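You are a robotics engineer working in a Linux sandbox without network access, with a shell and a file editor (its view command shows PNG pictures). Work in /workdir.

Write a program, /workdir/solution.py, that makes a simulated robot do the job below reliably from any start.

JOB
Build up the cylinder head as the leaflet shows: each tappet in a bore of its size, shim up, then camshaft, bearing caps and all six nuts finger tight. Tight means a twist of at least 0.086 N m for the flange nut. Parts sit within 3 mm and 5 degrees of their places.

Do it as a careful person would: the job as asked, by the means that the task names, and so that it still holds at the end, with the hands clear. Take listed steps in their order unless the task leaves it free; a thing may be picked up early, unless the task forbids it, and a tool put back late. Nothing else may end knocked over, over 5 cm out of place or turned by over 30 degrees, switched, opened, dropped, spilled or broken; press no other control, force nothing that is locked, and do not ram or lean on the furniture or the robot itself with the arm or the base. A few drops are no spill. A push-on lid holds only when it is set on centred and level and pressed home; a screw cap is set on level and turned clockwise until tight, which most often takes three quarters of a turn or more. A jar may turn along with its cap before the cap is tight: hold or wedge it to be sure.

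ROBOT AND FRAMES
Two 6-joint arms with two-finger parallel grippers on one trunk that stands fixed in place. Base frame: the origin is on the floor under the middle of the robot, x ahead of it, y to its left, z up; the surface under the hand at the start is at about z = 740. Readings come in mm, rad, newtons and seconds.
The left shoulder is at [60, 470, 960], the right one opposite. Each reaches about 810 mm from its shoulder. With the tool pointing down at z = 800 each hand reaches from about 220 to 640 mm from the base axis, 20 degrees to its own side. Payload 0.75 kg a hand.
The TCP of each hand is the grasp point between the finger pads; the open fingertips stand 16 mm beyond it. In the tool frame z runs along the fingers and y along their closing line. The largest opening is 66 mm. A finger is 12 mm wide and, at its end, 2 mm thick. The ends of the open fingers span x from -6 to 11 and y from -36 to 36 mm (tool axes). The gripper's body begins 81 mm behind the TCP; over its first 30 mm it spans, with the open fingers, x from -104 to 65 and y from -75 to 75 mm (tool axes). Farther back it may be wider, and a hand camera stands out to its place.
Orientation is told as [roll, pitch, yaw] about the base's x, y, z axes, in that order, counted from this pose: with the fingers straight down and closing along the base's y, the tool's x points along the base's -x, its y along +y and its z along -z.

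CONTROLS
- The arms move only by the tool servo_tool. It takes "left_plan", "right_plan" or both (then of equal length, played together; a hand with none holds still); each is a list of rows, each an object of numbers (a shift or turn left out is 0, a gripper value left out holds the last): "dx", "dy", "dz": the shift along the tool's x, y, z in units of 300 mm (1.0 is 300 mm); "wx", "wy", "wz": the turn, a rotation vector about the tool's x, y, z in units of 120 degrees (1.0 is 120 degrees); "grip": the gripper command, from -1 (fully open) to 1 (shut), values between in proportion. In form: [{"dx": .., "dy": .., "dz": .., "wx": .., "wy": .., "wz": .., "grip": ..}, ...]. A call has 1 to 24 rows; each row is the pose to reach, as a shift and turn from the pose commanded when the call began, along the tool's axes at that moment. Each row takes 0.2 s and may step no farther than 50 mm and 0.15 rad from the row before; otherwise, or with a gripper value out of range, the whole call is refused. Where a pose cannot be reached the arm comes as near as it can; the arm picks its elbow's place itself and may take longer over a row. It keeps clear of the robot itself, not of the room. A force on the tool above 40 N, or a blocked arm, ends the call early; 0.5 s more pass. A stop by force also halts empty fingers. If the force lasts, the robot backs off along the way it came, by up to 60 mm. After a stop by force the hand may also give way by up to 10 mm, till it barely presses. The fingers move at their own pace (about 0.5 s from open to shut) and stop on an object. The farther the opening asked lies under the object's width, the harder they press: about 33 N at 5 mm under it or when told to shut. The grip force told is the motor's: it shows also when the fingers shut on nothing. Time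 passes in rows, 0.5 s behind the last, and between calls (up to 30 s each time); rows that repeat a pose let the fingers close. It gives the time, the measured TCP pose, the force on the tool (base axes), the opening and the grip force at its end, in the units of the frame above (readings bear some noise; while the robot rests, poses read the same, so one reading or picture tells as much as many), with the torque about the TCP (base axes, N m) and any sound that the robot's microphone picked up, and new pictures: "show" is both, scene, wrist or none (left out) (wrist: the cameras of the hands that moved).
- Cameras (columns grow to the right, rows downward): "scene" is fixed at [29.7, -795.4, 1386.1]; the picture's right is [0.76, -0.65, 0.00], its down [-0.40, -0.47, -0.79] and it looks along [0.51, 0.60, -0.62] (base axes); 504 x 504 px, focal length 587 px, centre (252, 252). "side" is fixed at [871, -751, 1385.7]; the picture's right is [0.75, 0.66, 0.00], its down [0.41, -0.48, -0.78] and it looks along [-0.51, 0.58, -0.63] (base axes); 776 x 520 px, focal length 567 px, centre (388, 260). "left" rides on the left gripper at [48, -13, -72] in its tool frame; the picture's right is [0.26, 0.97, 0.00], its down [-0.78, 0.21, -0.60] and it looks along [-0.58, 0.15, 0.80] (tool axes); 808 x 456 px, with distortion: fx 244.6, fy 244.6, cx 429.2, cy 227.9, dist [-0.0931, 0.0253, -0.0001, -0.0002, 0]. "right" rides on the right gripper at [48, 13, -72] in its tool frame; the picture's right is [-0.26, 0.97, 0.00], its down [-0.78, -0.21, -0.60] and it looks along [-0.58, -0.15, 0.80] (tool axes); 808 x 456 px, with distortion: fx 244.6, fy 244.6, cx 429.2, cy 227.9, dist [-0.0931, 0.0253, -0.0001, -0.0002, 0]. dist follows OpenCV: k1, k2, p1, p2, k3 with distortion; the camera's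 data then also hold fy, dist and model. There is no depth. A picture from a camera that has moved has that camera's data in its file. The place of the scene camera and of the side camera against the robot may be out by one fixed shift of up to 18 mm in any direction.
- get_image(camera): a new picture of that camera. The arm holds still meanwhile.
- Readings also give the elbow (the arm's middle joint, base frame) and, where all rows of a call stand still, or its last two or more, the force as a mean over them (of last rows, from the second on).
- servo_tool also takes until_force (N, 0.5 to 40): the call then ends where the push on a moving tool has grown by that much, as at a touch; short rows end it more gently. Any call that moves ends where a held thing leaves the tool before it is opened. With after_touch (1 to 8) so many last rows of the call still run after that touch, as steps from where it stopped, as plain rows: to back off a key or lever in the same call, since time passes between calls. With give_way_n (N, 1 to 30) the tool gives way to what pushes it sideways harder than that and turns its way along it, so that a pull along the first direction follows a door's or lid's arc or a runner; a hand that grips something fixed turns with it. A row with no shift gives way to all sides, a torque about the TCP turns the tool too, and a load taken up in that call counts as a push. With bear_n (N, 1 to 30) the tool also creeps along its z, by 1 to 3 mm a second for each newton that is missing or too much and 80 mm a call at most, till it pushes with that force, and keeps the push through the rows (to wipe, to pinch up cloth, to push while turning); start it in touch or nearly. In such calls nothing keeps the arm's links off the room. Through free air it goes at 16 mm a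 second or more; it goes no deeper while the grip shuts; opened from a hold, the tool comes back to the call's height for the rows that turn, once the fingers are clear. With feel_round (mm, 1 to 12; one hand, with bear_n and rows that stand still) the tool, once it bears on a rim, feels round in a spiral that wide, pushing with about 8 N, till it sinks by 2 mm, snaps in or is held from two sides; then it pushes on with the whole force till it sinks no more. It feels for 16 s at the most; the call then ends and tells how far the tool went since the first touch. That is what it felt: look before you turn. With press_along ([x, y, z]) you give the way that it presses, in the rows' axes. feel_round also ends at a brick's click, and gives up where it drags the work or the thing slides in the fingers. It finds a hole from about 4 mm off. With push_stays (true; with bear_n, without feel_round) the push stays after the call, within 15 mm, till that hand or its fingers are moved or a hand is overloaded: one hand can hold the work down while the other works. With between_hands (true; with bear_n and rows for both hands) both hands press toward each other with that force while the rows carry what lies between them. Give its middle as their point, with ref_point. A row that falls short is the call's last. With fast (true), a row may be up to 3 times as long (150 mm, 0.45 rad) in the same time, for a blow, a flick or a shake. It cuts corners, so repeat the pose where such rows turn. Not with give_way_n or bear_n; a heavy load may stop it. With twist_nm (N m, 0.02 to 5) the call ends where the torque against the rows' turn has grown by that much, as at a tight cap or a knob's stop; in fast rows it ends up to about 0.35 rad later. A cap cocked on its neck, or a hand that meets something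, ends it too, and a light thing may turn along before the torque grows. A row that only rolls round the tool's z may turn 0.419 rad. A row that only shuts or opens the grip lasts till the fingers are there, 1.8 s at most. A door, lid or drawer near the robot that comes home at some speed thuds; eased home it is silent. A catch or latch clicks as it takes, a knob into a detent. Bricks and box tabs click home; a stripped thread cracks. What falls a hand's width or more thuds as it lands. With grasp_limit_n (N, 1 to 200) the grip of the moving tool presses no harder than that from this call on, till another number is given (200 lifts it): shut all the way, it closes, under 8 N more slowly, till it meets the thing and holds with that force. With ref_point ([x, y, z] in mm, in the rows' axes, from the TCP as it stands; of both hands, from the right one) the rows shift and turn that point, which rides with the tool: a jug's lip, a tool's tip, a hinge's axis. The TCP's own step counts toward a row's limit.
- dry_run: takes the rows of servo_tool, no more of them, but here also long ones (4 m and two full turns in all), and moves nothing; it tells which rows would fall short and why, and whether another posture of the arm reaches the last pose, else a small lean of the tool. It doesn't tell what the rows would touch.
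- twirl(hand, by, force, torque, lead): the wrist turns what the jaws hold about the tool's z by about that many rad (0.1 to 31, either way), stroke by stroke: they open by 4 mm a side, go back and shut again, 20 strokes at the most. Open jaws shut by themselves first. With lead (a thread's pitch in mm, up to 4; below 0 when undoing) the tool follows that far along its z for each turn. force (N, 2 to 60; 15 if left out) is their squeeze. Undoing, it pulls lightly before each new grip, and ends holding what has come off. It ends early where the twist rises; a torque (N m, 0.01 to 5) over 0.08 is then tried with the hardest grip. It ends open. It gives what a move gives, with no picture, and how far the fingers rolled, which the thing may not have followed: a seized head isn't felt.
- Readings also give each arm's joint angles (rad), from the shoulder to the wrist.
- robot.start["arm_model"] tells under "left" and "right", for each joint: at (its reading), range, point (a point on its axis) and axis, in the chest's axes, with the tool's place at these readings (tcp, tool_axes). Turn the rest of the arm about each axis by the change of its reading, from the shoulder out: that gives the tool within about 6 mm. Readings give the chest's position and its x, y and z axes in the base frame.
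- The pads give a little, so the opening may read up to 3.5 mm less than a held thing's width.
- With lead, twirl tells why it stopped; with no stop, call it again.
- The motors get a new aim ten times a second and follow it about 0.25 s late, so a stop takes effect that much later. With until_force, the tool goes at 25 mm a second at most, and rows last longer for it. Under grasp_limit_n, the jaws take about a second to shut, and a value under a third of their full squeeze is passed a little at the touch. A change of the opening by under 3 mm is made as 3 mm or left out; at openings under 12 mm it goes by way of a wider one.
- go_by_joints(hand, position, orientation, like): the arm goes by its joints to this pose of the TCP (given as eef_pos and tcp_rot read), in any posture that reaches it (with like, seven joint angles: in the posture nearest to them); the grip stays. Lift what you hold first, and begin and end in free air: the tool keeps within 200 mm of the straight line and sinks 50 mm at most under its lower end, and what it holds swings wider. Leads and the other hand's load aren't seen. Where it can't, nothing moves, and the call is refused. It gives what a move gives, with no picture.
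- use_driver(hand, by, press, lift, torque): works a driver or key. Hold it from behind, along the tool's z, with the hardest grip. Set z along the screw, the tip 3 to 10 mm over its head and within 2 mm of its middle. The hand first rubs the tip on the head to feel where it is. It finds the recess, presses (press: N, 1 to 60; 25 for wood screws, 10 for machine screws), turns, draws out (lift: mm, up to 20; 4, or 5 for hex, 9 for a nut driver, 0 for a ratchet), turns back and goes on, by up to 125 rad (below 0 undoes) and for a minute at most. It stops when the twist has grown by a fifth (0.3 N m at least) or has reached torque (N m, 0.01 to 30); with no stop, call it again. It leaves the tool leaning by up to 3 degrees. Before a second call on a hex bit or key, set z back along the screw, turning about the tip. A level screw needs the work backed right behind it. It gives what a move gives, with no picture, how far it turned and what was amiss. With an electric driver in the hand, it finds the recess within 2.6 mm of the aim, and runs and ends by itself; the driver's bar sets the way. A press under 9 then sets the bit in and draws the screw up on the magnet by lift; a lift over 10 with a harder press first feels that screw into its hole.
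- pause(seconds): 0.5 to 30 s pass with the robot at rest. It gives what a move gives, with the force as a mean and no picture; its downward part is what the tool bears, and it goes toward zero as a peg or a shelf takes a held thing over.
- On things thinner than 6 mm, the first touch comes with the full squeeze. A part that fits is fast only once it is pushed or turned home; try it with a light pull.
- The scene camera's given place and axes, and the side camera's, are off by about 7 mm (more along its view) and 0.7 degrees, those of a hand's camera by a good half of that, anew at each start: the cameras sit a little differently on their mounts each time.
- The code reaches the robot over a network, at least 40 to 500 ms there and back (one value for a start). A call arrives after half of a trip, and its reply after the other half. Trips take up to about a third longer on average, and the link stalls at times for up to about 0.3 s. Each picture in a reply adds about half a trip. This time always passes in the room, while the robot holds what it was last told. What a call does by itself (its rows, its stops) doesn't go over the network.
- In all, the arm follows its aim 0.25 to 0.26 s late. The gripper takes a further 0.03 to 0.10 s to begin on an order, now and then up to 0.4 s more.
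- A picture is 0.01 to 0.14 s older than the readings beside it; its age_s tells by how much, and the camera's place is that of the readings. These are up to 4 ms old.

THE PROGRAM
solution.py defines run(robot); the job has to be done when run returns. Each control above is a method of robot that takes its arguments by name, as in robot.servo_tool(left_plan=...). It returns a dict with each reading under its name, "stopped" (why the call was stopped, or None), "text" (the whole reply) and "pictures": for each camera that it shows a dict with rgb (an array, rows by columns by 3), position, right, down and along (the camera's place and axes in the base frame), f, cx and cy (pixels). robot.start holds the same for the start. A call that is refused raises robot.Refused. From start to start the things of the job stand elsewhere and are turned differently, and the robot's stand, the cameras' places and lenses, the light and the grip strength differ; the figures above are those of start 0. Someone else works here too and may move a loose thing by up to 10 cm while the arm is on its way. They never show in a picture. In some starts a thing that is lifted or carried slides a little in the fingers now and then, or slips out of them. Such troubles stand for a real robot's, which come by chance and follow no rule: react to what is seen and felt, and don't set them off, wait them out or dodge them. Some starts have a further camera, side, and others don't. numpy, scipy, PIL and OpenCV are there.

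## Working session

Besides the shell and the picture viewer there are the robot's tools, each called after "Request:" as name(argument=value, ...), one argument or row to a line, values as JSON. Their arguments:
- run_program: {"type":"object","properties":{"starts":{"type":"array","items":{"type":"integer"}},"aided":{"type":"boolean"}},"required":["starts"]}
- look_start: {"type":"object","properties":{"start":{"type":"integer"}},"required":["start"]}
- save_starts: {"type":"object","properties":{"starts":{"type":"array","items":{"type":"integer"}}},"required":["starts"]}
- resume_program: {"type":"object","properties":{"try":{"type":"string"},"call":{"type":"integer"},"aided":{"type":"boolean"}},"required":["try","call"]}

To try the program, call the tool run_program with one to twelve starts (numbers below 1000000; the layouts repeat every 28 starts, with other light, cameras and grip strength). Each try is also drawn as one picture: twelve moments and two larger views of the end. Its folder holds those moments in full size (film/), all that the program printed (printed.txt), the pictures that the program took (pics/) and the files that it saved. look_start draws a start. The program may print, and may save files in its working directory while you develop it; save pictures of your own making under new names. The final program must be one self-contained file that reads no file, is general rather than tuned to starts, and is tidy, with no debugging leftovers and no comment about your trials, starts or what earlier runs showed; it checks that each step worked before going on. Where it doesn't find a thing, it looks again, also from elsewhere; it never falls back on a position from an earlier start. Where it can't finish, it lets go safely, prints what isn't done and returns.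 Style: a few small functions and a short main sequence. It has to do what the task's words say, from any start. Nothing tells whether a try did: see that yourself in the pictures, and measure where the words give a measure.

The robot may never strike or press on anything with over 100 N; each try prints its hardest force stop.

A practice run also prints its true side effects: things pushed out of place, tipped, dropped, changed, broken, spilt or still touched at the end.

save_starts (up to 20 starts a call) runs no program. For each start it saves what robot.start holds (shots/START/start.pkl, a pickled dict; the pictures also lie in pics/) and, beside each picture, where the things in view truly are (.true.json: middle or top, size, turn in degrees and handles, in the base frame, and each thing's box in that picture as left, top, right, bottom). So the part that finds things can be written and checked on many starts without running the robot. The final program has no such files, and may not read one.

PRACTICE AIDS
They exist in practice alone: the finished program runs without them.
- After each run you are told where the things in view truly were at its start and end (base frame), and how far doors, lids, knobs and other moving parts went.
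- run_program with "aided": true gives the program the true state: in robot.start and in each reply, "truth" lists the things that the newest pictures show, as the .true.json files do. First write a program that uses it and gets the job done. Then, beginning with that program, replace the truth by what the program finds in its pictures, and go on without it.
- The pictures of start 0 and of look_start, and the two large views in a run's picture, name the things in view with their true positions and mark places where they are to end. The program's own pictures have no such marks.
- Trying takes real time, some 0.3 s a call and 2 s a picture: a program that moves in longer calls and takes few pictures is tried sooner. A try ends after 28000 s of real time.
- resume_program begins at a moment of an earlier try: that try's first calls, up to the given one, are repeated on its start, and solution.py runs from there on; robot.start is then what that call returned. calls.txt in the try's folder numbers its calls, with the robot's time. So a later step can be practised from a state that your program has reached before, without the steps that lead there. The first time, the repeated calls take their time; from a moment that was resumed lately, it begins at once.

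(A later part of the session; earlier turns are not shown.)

View /workdir/tmp/a.png

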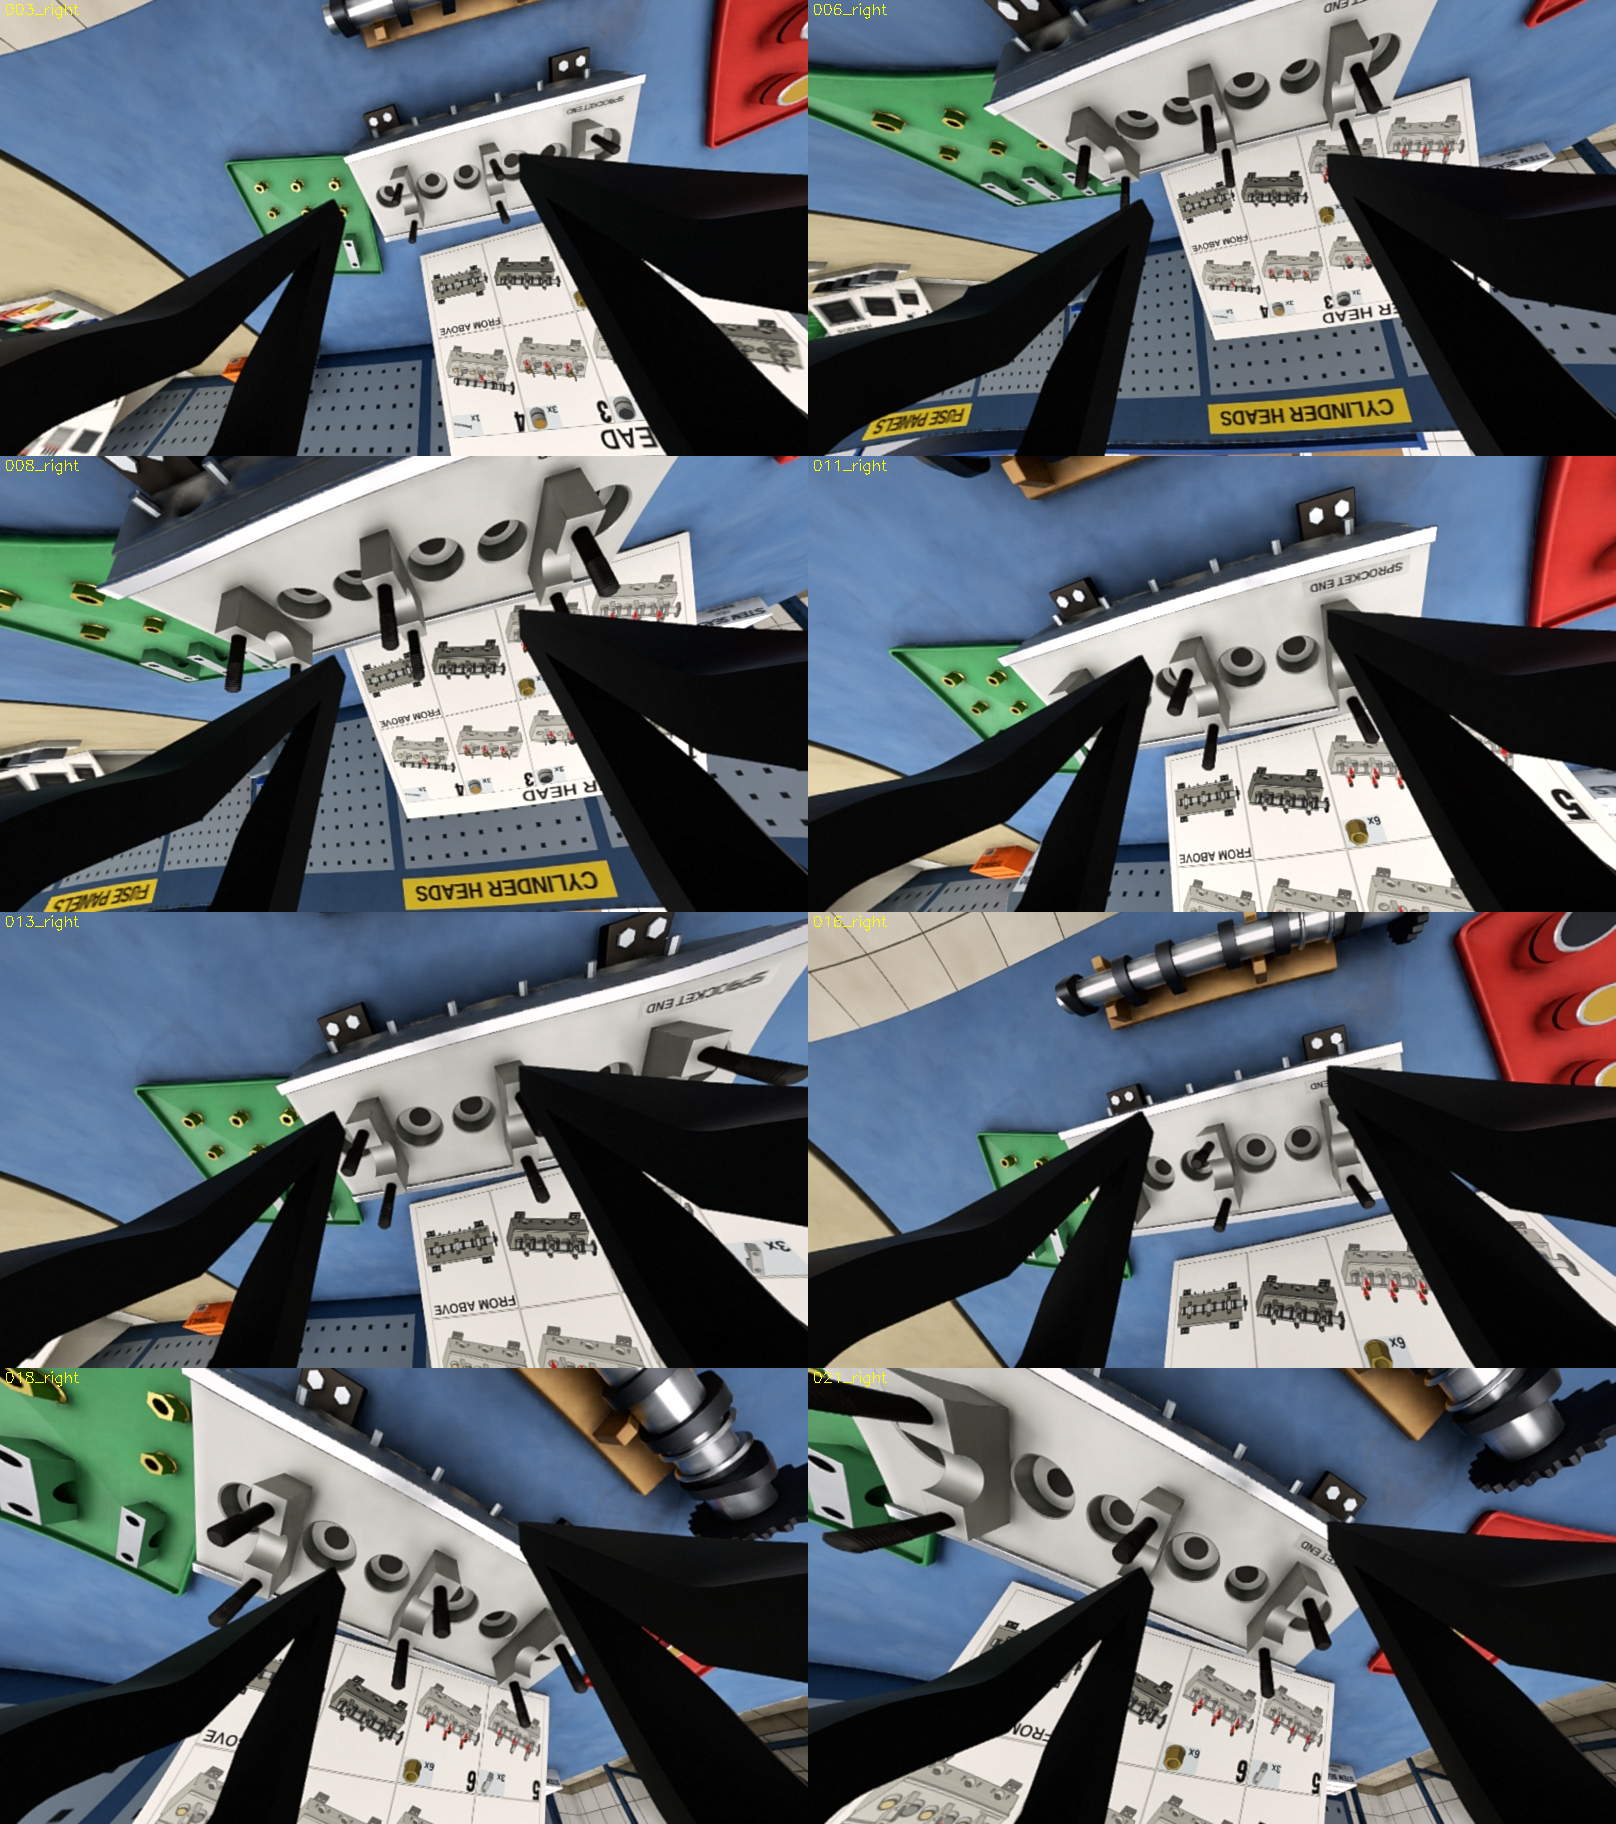

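View /workdir/tmp/b.png

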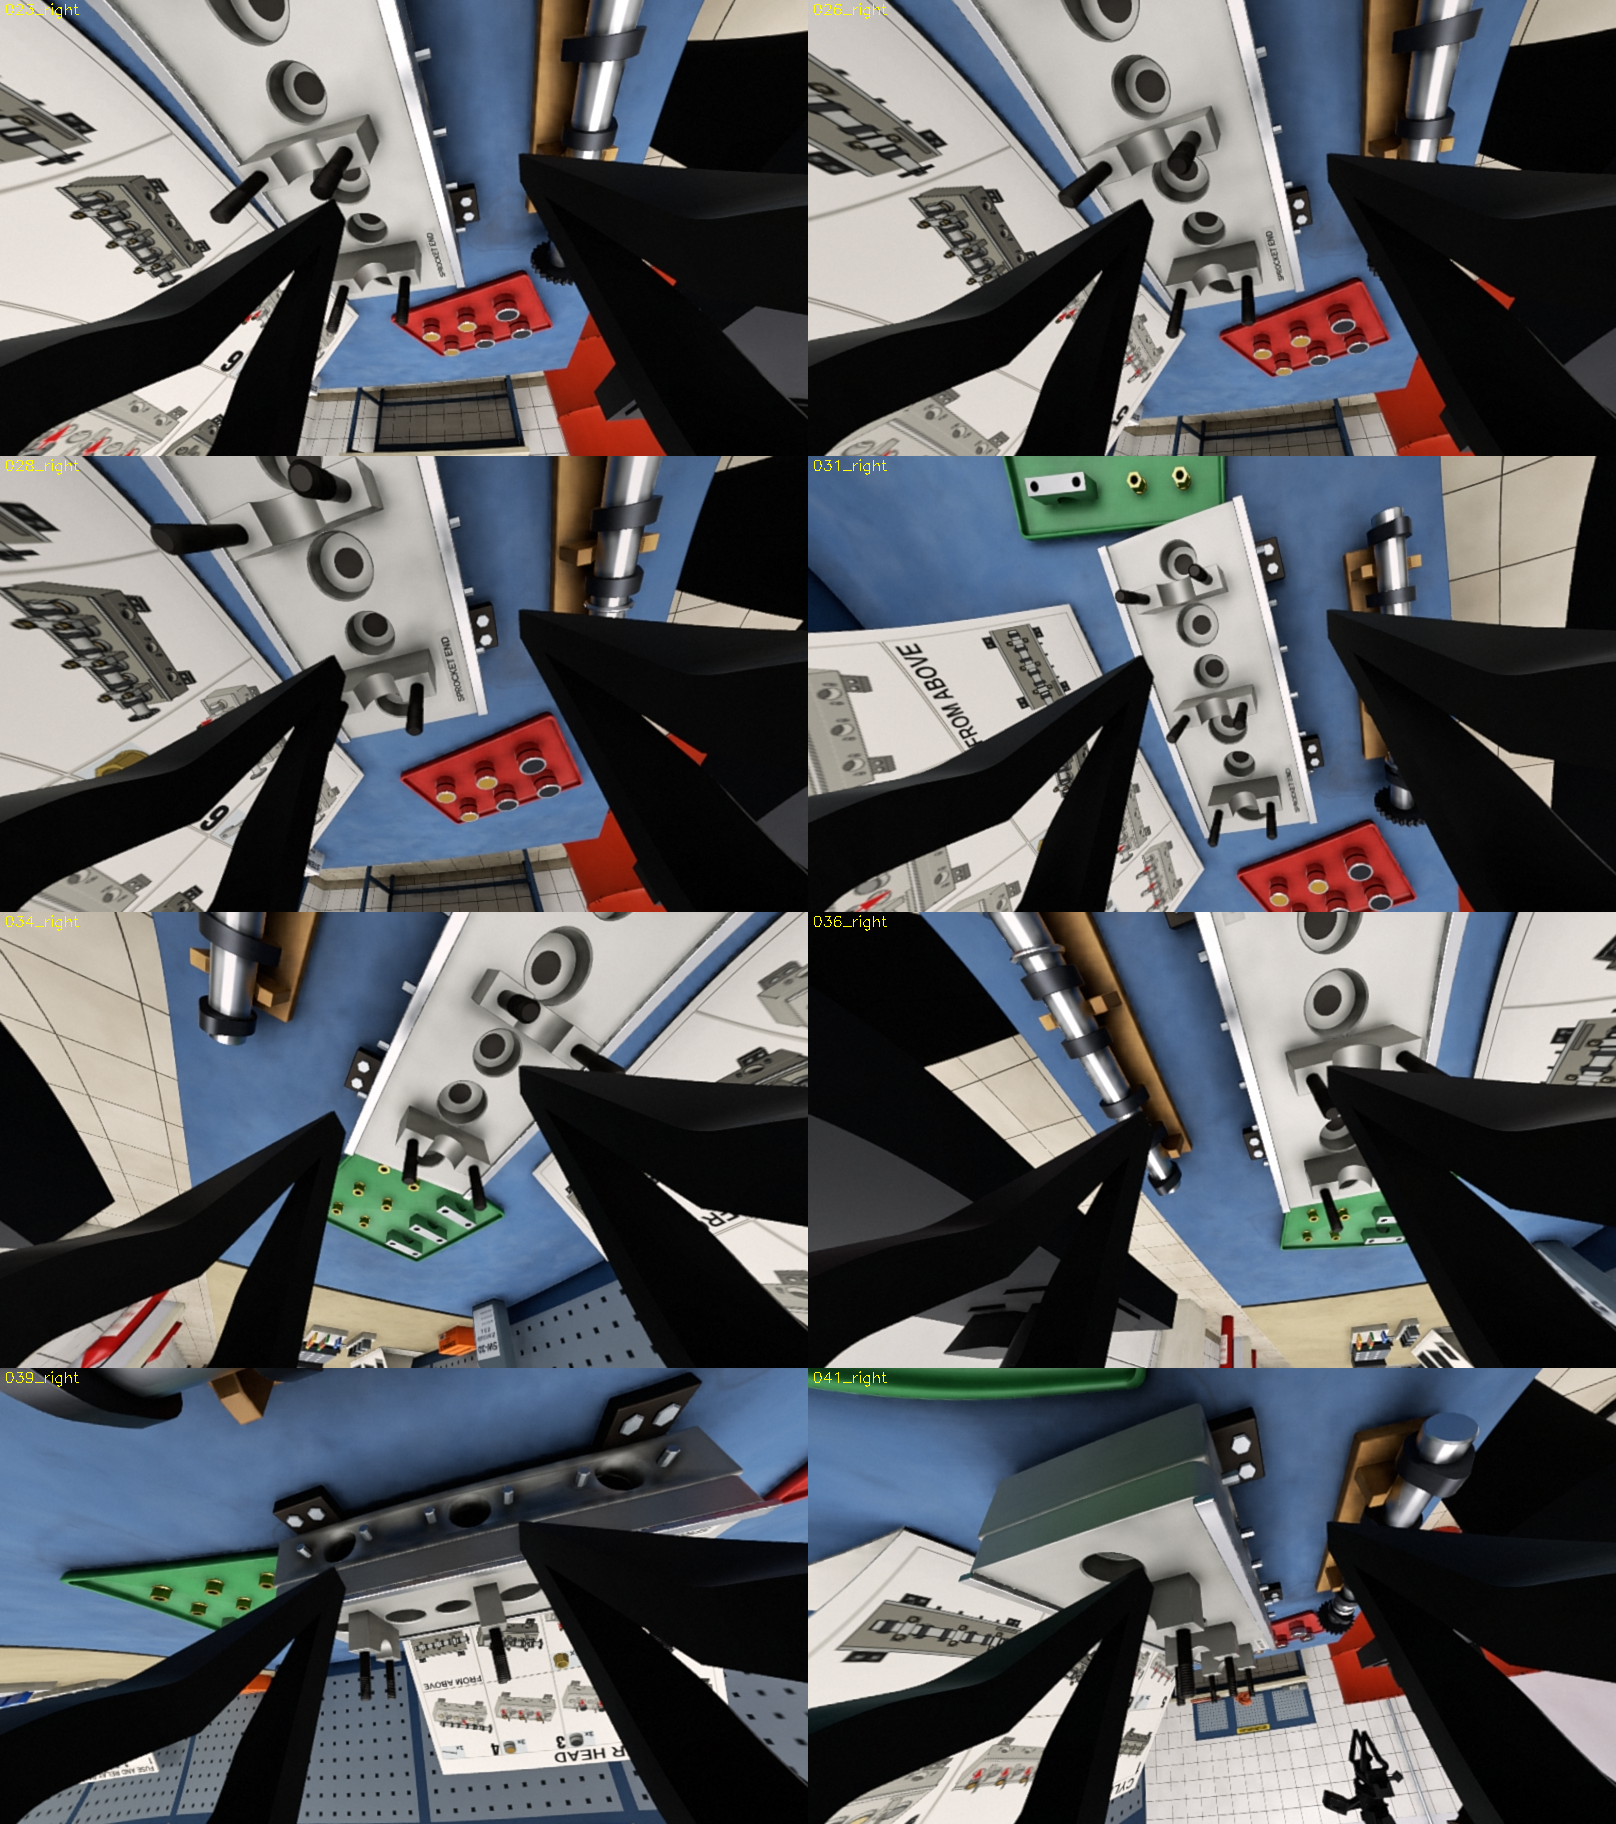

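View /workdir/tmp/c.png

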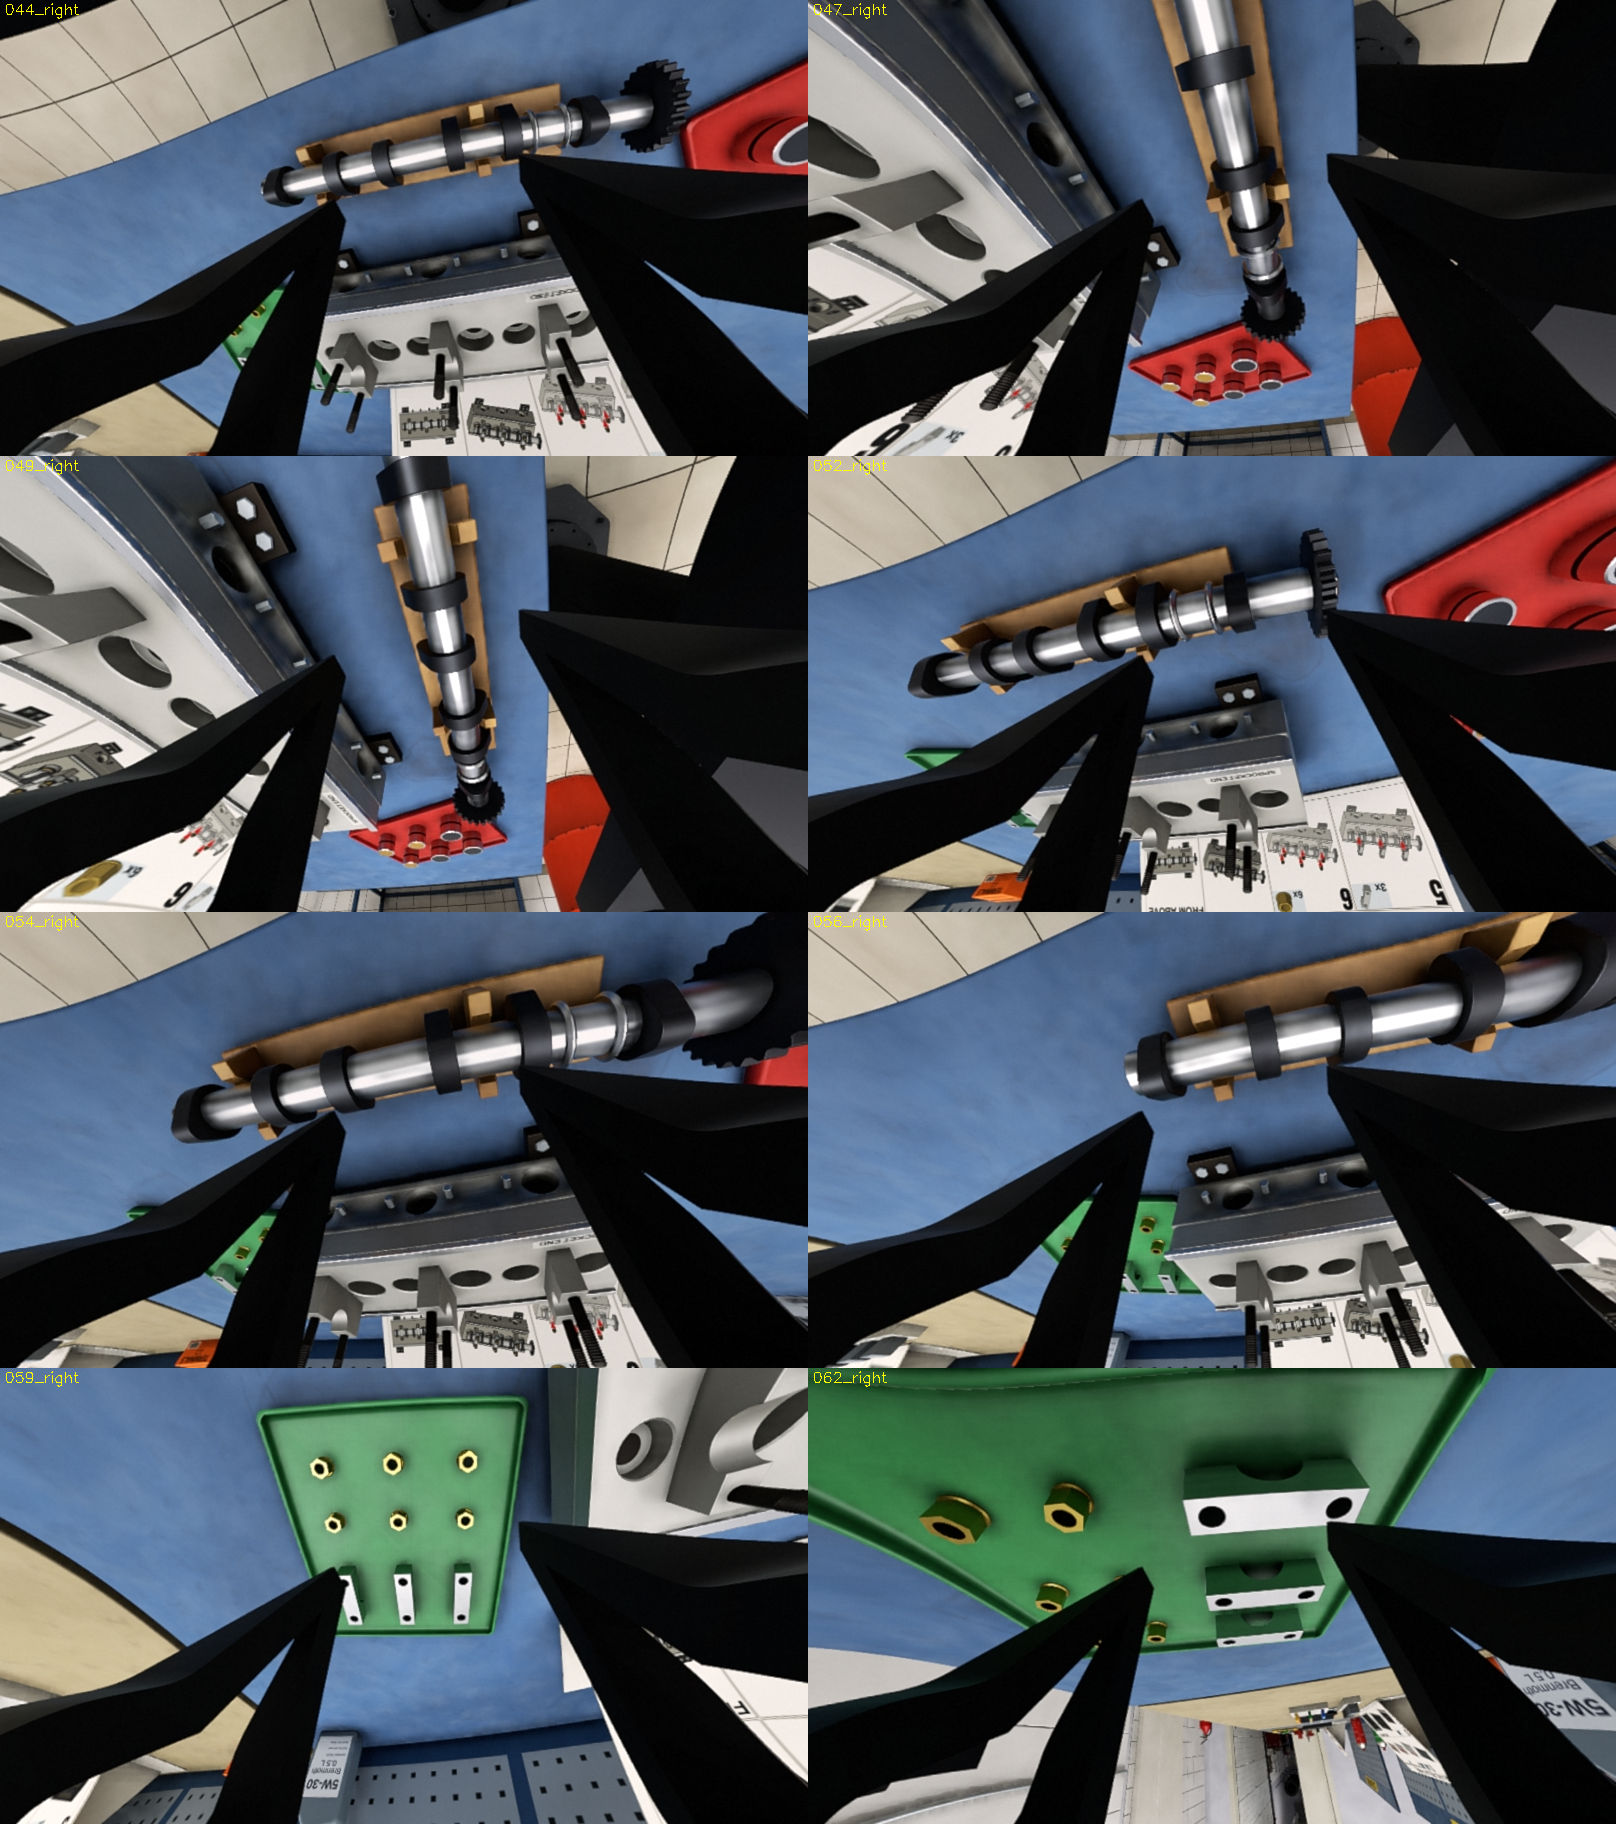

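```bash
cd /workdir; cat > dev/zoom.py <<'E'
import cv2, numpy as np, sys
def zoom(im,x0,y0,x1,y1,k,tick=20,gamma=1.0):
    if isinstance(im,str): im=cv2.imread(im)
    M=np.array([[k,0,-x0*k],[0,k,-y0*k]],float)
    o=cv2.warpAffine(im,M,(int((x1-x0)*k),int((y1-y0)*k)),flags=cv2.INTER_CUBIC)
    if gamma!=1: o=(255*(o/255.)**gamma).astype(np.uint8)
    if tick:
        for x in range(-(-x0//tick)*tick,x1,tick):
            cv2.putText(o,str(x),(int((x-x0)*k)-12,12),0,0.4,(0,255,255),1)
            for y in range(-(-y0//tick)*tick,y1,tick):
                cv2.circle(o,(int((x-x0)*k),int((y-y0)*k)),1,(0,0,255),-1)
        for y in range(-(-y0//tick)*tick,y1,tick): cv2.putText(o,str(y),(0,int((y-y0)*k)+4),0,0.4,(0,255,255),1)
    return o
if __name__=='__main__':
    a=sys.argv
    cv2.imwrite(a[1],zoom(a[2],*map(int,a[3:7]),float(a[7]),gamma=float(a[8]) if len(a)>8 else 1))
E
python3 dev/zoom.py tmp/a.png runs/005_start0/pics/031_right.png 270 20 550 400 4; python3 dev/zoom.py tmp/b.png runs/005_start0/pics/028_right.png 140 0 520 300 4
```

```text
(no output)
```

View /workdir/tmp/a.png

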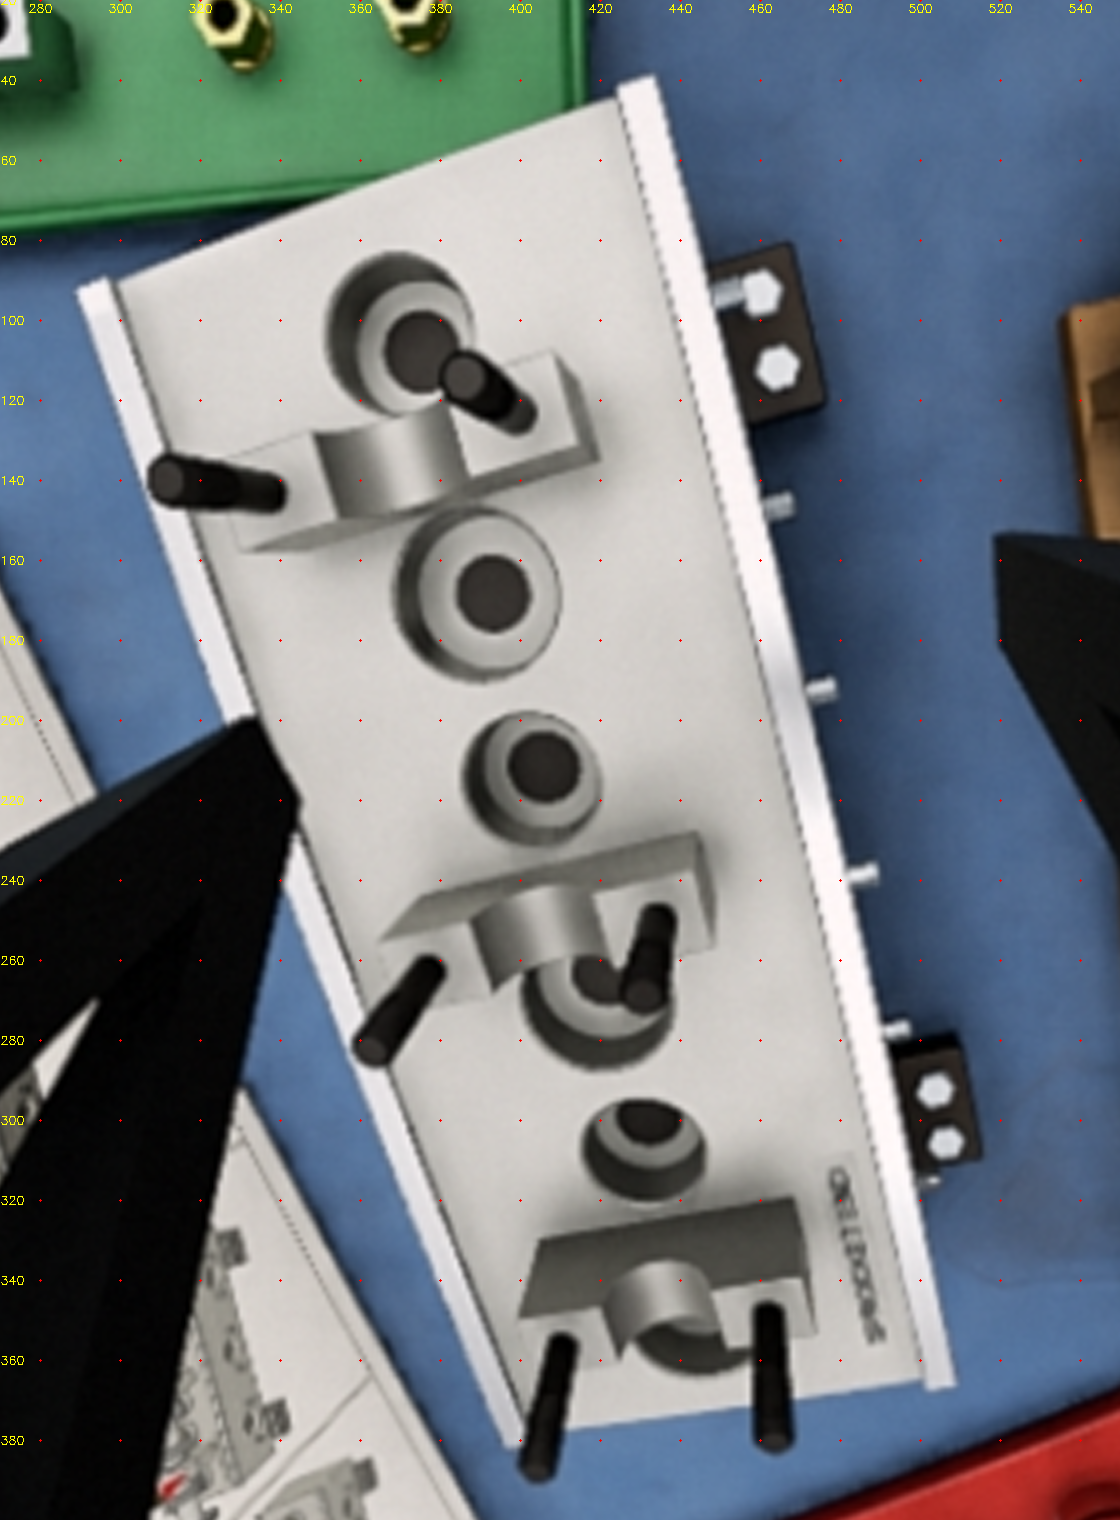

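View /workdir/tmp/b.png

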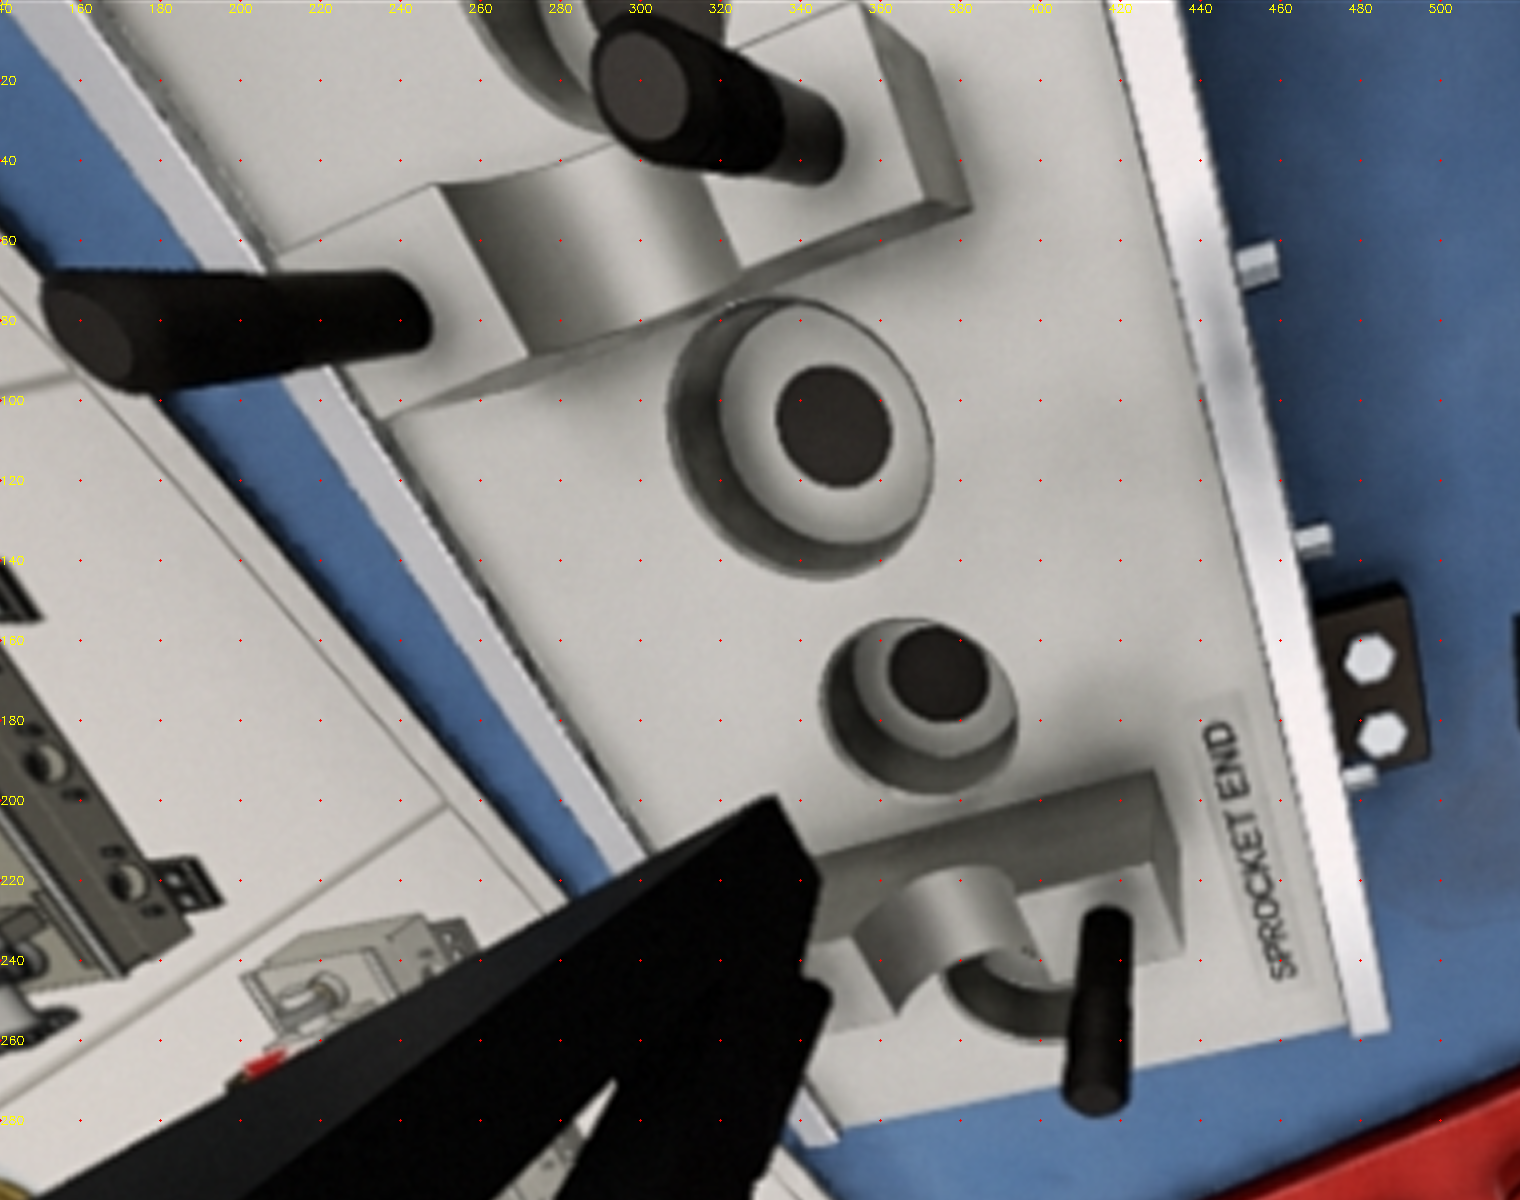

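```bash
cd /workdir; cat > dev/geo.py <<'E'
import numpy as np, cv2, json
from scipy.spatial.transform import Rotation as Rot
def T_of(R,p):
    T=np.eye(4);T[:3,:3]=R;T[:3,3]=p;return T
def ortho(R):
    u,_,v=np.linalg.svd(R);return u@v
def camT(c): return T_of(ortho(np.array([c['right'],c['down'],c['along']]).T),c['position'])
def se3(x): return T_of(Rot.from_rotvec(x[:3]).as_matrix(),x[3:6])
def inv(T): return T_of(T[:3,:3].T,-T[:3,:3].T@T[:3,3])
def app(T,P): return np.asarray(P,float)@T[:3,:3].T+T[:3,3]
def proj(c,Pc):
    x=Pc[...,0]/Pc[...,2];y=Pc[...,1]/Pc[...,2]
    k1,k2,p1,p2,k3=c.get('dist',np.zeros(5))
    r2=x*x+y*y;g=1+r2*(k1+r2*(k2+r2*k3))
    return np.stack([c['f']*(x*g+2*p1*x*y+p2*(r2+2*x*x))+c['cx'],c.get('fy',c['f'])*(y*g+p1*(r2+2*y*y)+2*p2*x*y)+c['cy']],-1)
def rays(c,uv):
    K=np.array([[c['f'],0,c['cx']],[0,c.get('fy',c['f']),c['cy']],[0,0,1]])
    n=cv2.undistortPointsIter(np.asarray(uv,float).reshape(-1,1,2),K,np.array(c.get('dist',np.zeros(5)),float),None,None,(3,30,1e-9))[:,0]
    return np.c_[n,np.ones(len(n))]
def load(f):
    c=json.load(open(f+'.json'));c['bgr']=cv2.imread(f+'.png');c['rgb']=c['bgr'][...,::-1].copy();return c
E
cat > tmp/ba0.py <<'E'
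import sys;sys.path.insert(0,'dev')
from geo import *
from scipy.optimize import least_squares
par=dict(P=92,B=25,S=22,zs=830,zt=872,zd=805,zb=790,L=143,W=60,Wi=54,zr=808,F=112,b=9,Fv=75,zf=752)
A={'031':((270,20,4),[("-P,S,zt",463,375),("-P,S,zs",517,415),("-P,-S,zt",166,478),("-P,-S,zs",268,493),("0,S,zs",658,920),("0,S,zt",643,992),("0,-S,zs",429,970),("0,-S,zt",372,1050),("P,S,zs",767,1315),("P,S,zt",775,1440),("P,-S,zs",562,1345),("P,-S,zt",537,1468),
("-P-B,0,zb",421,351),("-P+B,0,zb",493,594),("-B,0,zb",544,766),("P-B,0,zb",650,1117),("-P-B,0,zd",399,333),("-P+B,0,zd",477,594),("-B,0,zd",532,778),("P-B,0,zd",644,1149),
("-L,W,zr",653,76),("-L,Wi,zr",617,88),("-L,-W,zr",77,291),("-L,-Wi,zr",106,279),("L,W,zr",956,1386),("L,Wi,zr",927,1389),("L,-W,zr",505,1447),
("-P-8,31,zs",553,351),("-P+8,31,zs",579,445),("-P+8,31,zd",599,460),("-8,31,zd",697,832),("-8,31,zs",697,868),("8,31,zs",714,944),("-8,-31,zs",381,941),("-8,-31,zd",429,894),("P-8,31,zd",794,1197),("P-8,31,zs",802,1276),("P+8,31,zs",816,1335),("P-8,-31,zd",538,1240),("P-8,-31,zs",519,1317),
("-F-b,Fv,zf",761,293),("-F+b,Fv,zf",777,368),("F-b,Fv,zf",934,1090),("F+b,Fv,zf",946,1141)]),
'028':((140,0,4),[("0,S,zt",643,86),("0,S,zs",812,146),("0,-S,zt",88,333),("0,-S,zs",398,312),("P,S,zs",1106,925),("P,S,zt",1096,1096),("B,0,zb",834,427),("P-B,0,zb",938,674),("8,31,zs",926,200),("8,31,zd",972,208),("-8,-31,zs",276,262),("P-8,31,zd",1153,769),("P-8,31,zs",1151,861),("P+8,31,zs",1184,948),("L,W,zr",1389,1029),("L,Wi,zr",1354,1037),("F-b,Fv,zf",1369,657),("F+b,Fv,zf",1381,735)]),
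'011':((808,456,1),[("0,-S,zt",1209,763),("0,-S,zs",1213,729),("0,S,zt",1173,706),("0,S,zs",1185,676),("B,0,zb",1241,657),("P-B,0,zb",1296,648),("L,W,zr",1437,527),("-L,W,zr",998,659),("F-b,Fv,zf",1316,516),("F+b,Fv,zf",1342,508),("-F-b,Fv,zf",1062,602),("-F+b,Fv,zf",1077,596),("P,-S,zt",1364,737)])}
cs={k:load(f'runs/005_start0/pics/{k}_right') for k in A}
keys=list(par)
def res(x):
    p=dict(zip(keys,x));o=[]
    H=T_of(Rot.from_euler('z',x[len(keys)+2]).as_matrix(),[x[len(keys)],x[len(keys)+1],0])
    for i,(k,((x0,y0,s),L)) in enumerate(A.items()):
        d=x[len(keys)+3+6*i:][:6]
        T=camT(cs[k])@se3(d)
        P=np.array([eval(e,{},p) for e,_,_ in L],float);uv=np.array([l[1:] for l in L],float)
        uv=uv/s+[x0,y0] if s>1 else uv-[x0,y0]
        o+=list((proj(cs[k],app(inv(T)@H,P))-uv).ravel()*(2 if s>1 else 1))+list(d[:3]/0.05)+list(d[3:]/6)
    return np.array(o)
x=np.r_[[par[k] for k in keys],470,-120,np.pi/2,np.zeros(18)]
r=least_squares(res,x,loss='soft_l1')
print(dict(zip(keys,r.x.round(1).tolist())),r.x[len(keys):][:3],r.x[-18:].reshape(3,6).round(3),np.abs(r.fun).max(),r.fun.std())
E
python3 tmp/ba0.py
```

```text
{'P': 90.7, 'B': 25.8, 'S': 22.7, 'zs': 855.1, 'zt': 887.6, 'zd': 828.4, 'zb': 812.5, 'L': 142.5, 'W': 58.2, 'Wi': 51.5, 'zr': 832.2, 'F': 108.1, 'b': 8.9, 'Fv': 72.2, 'zf': 769.6} [ 496.41031412 -160.70376806    1.59483591] [[ 0.021 -0.014 -0.003  0.438  0.316  0.272]
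 [ 0.021 -0.004 -0.003  2.688  1.878  0.5  ]
 [-0.015 -0.022 -0.017 -2.233  2.188  2.23 ]] 6.559139694381997 1.4342071946187342
```

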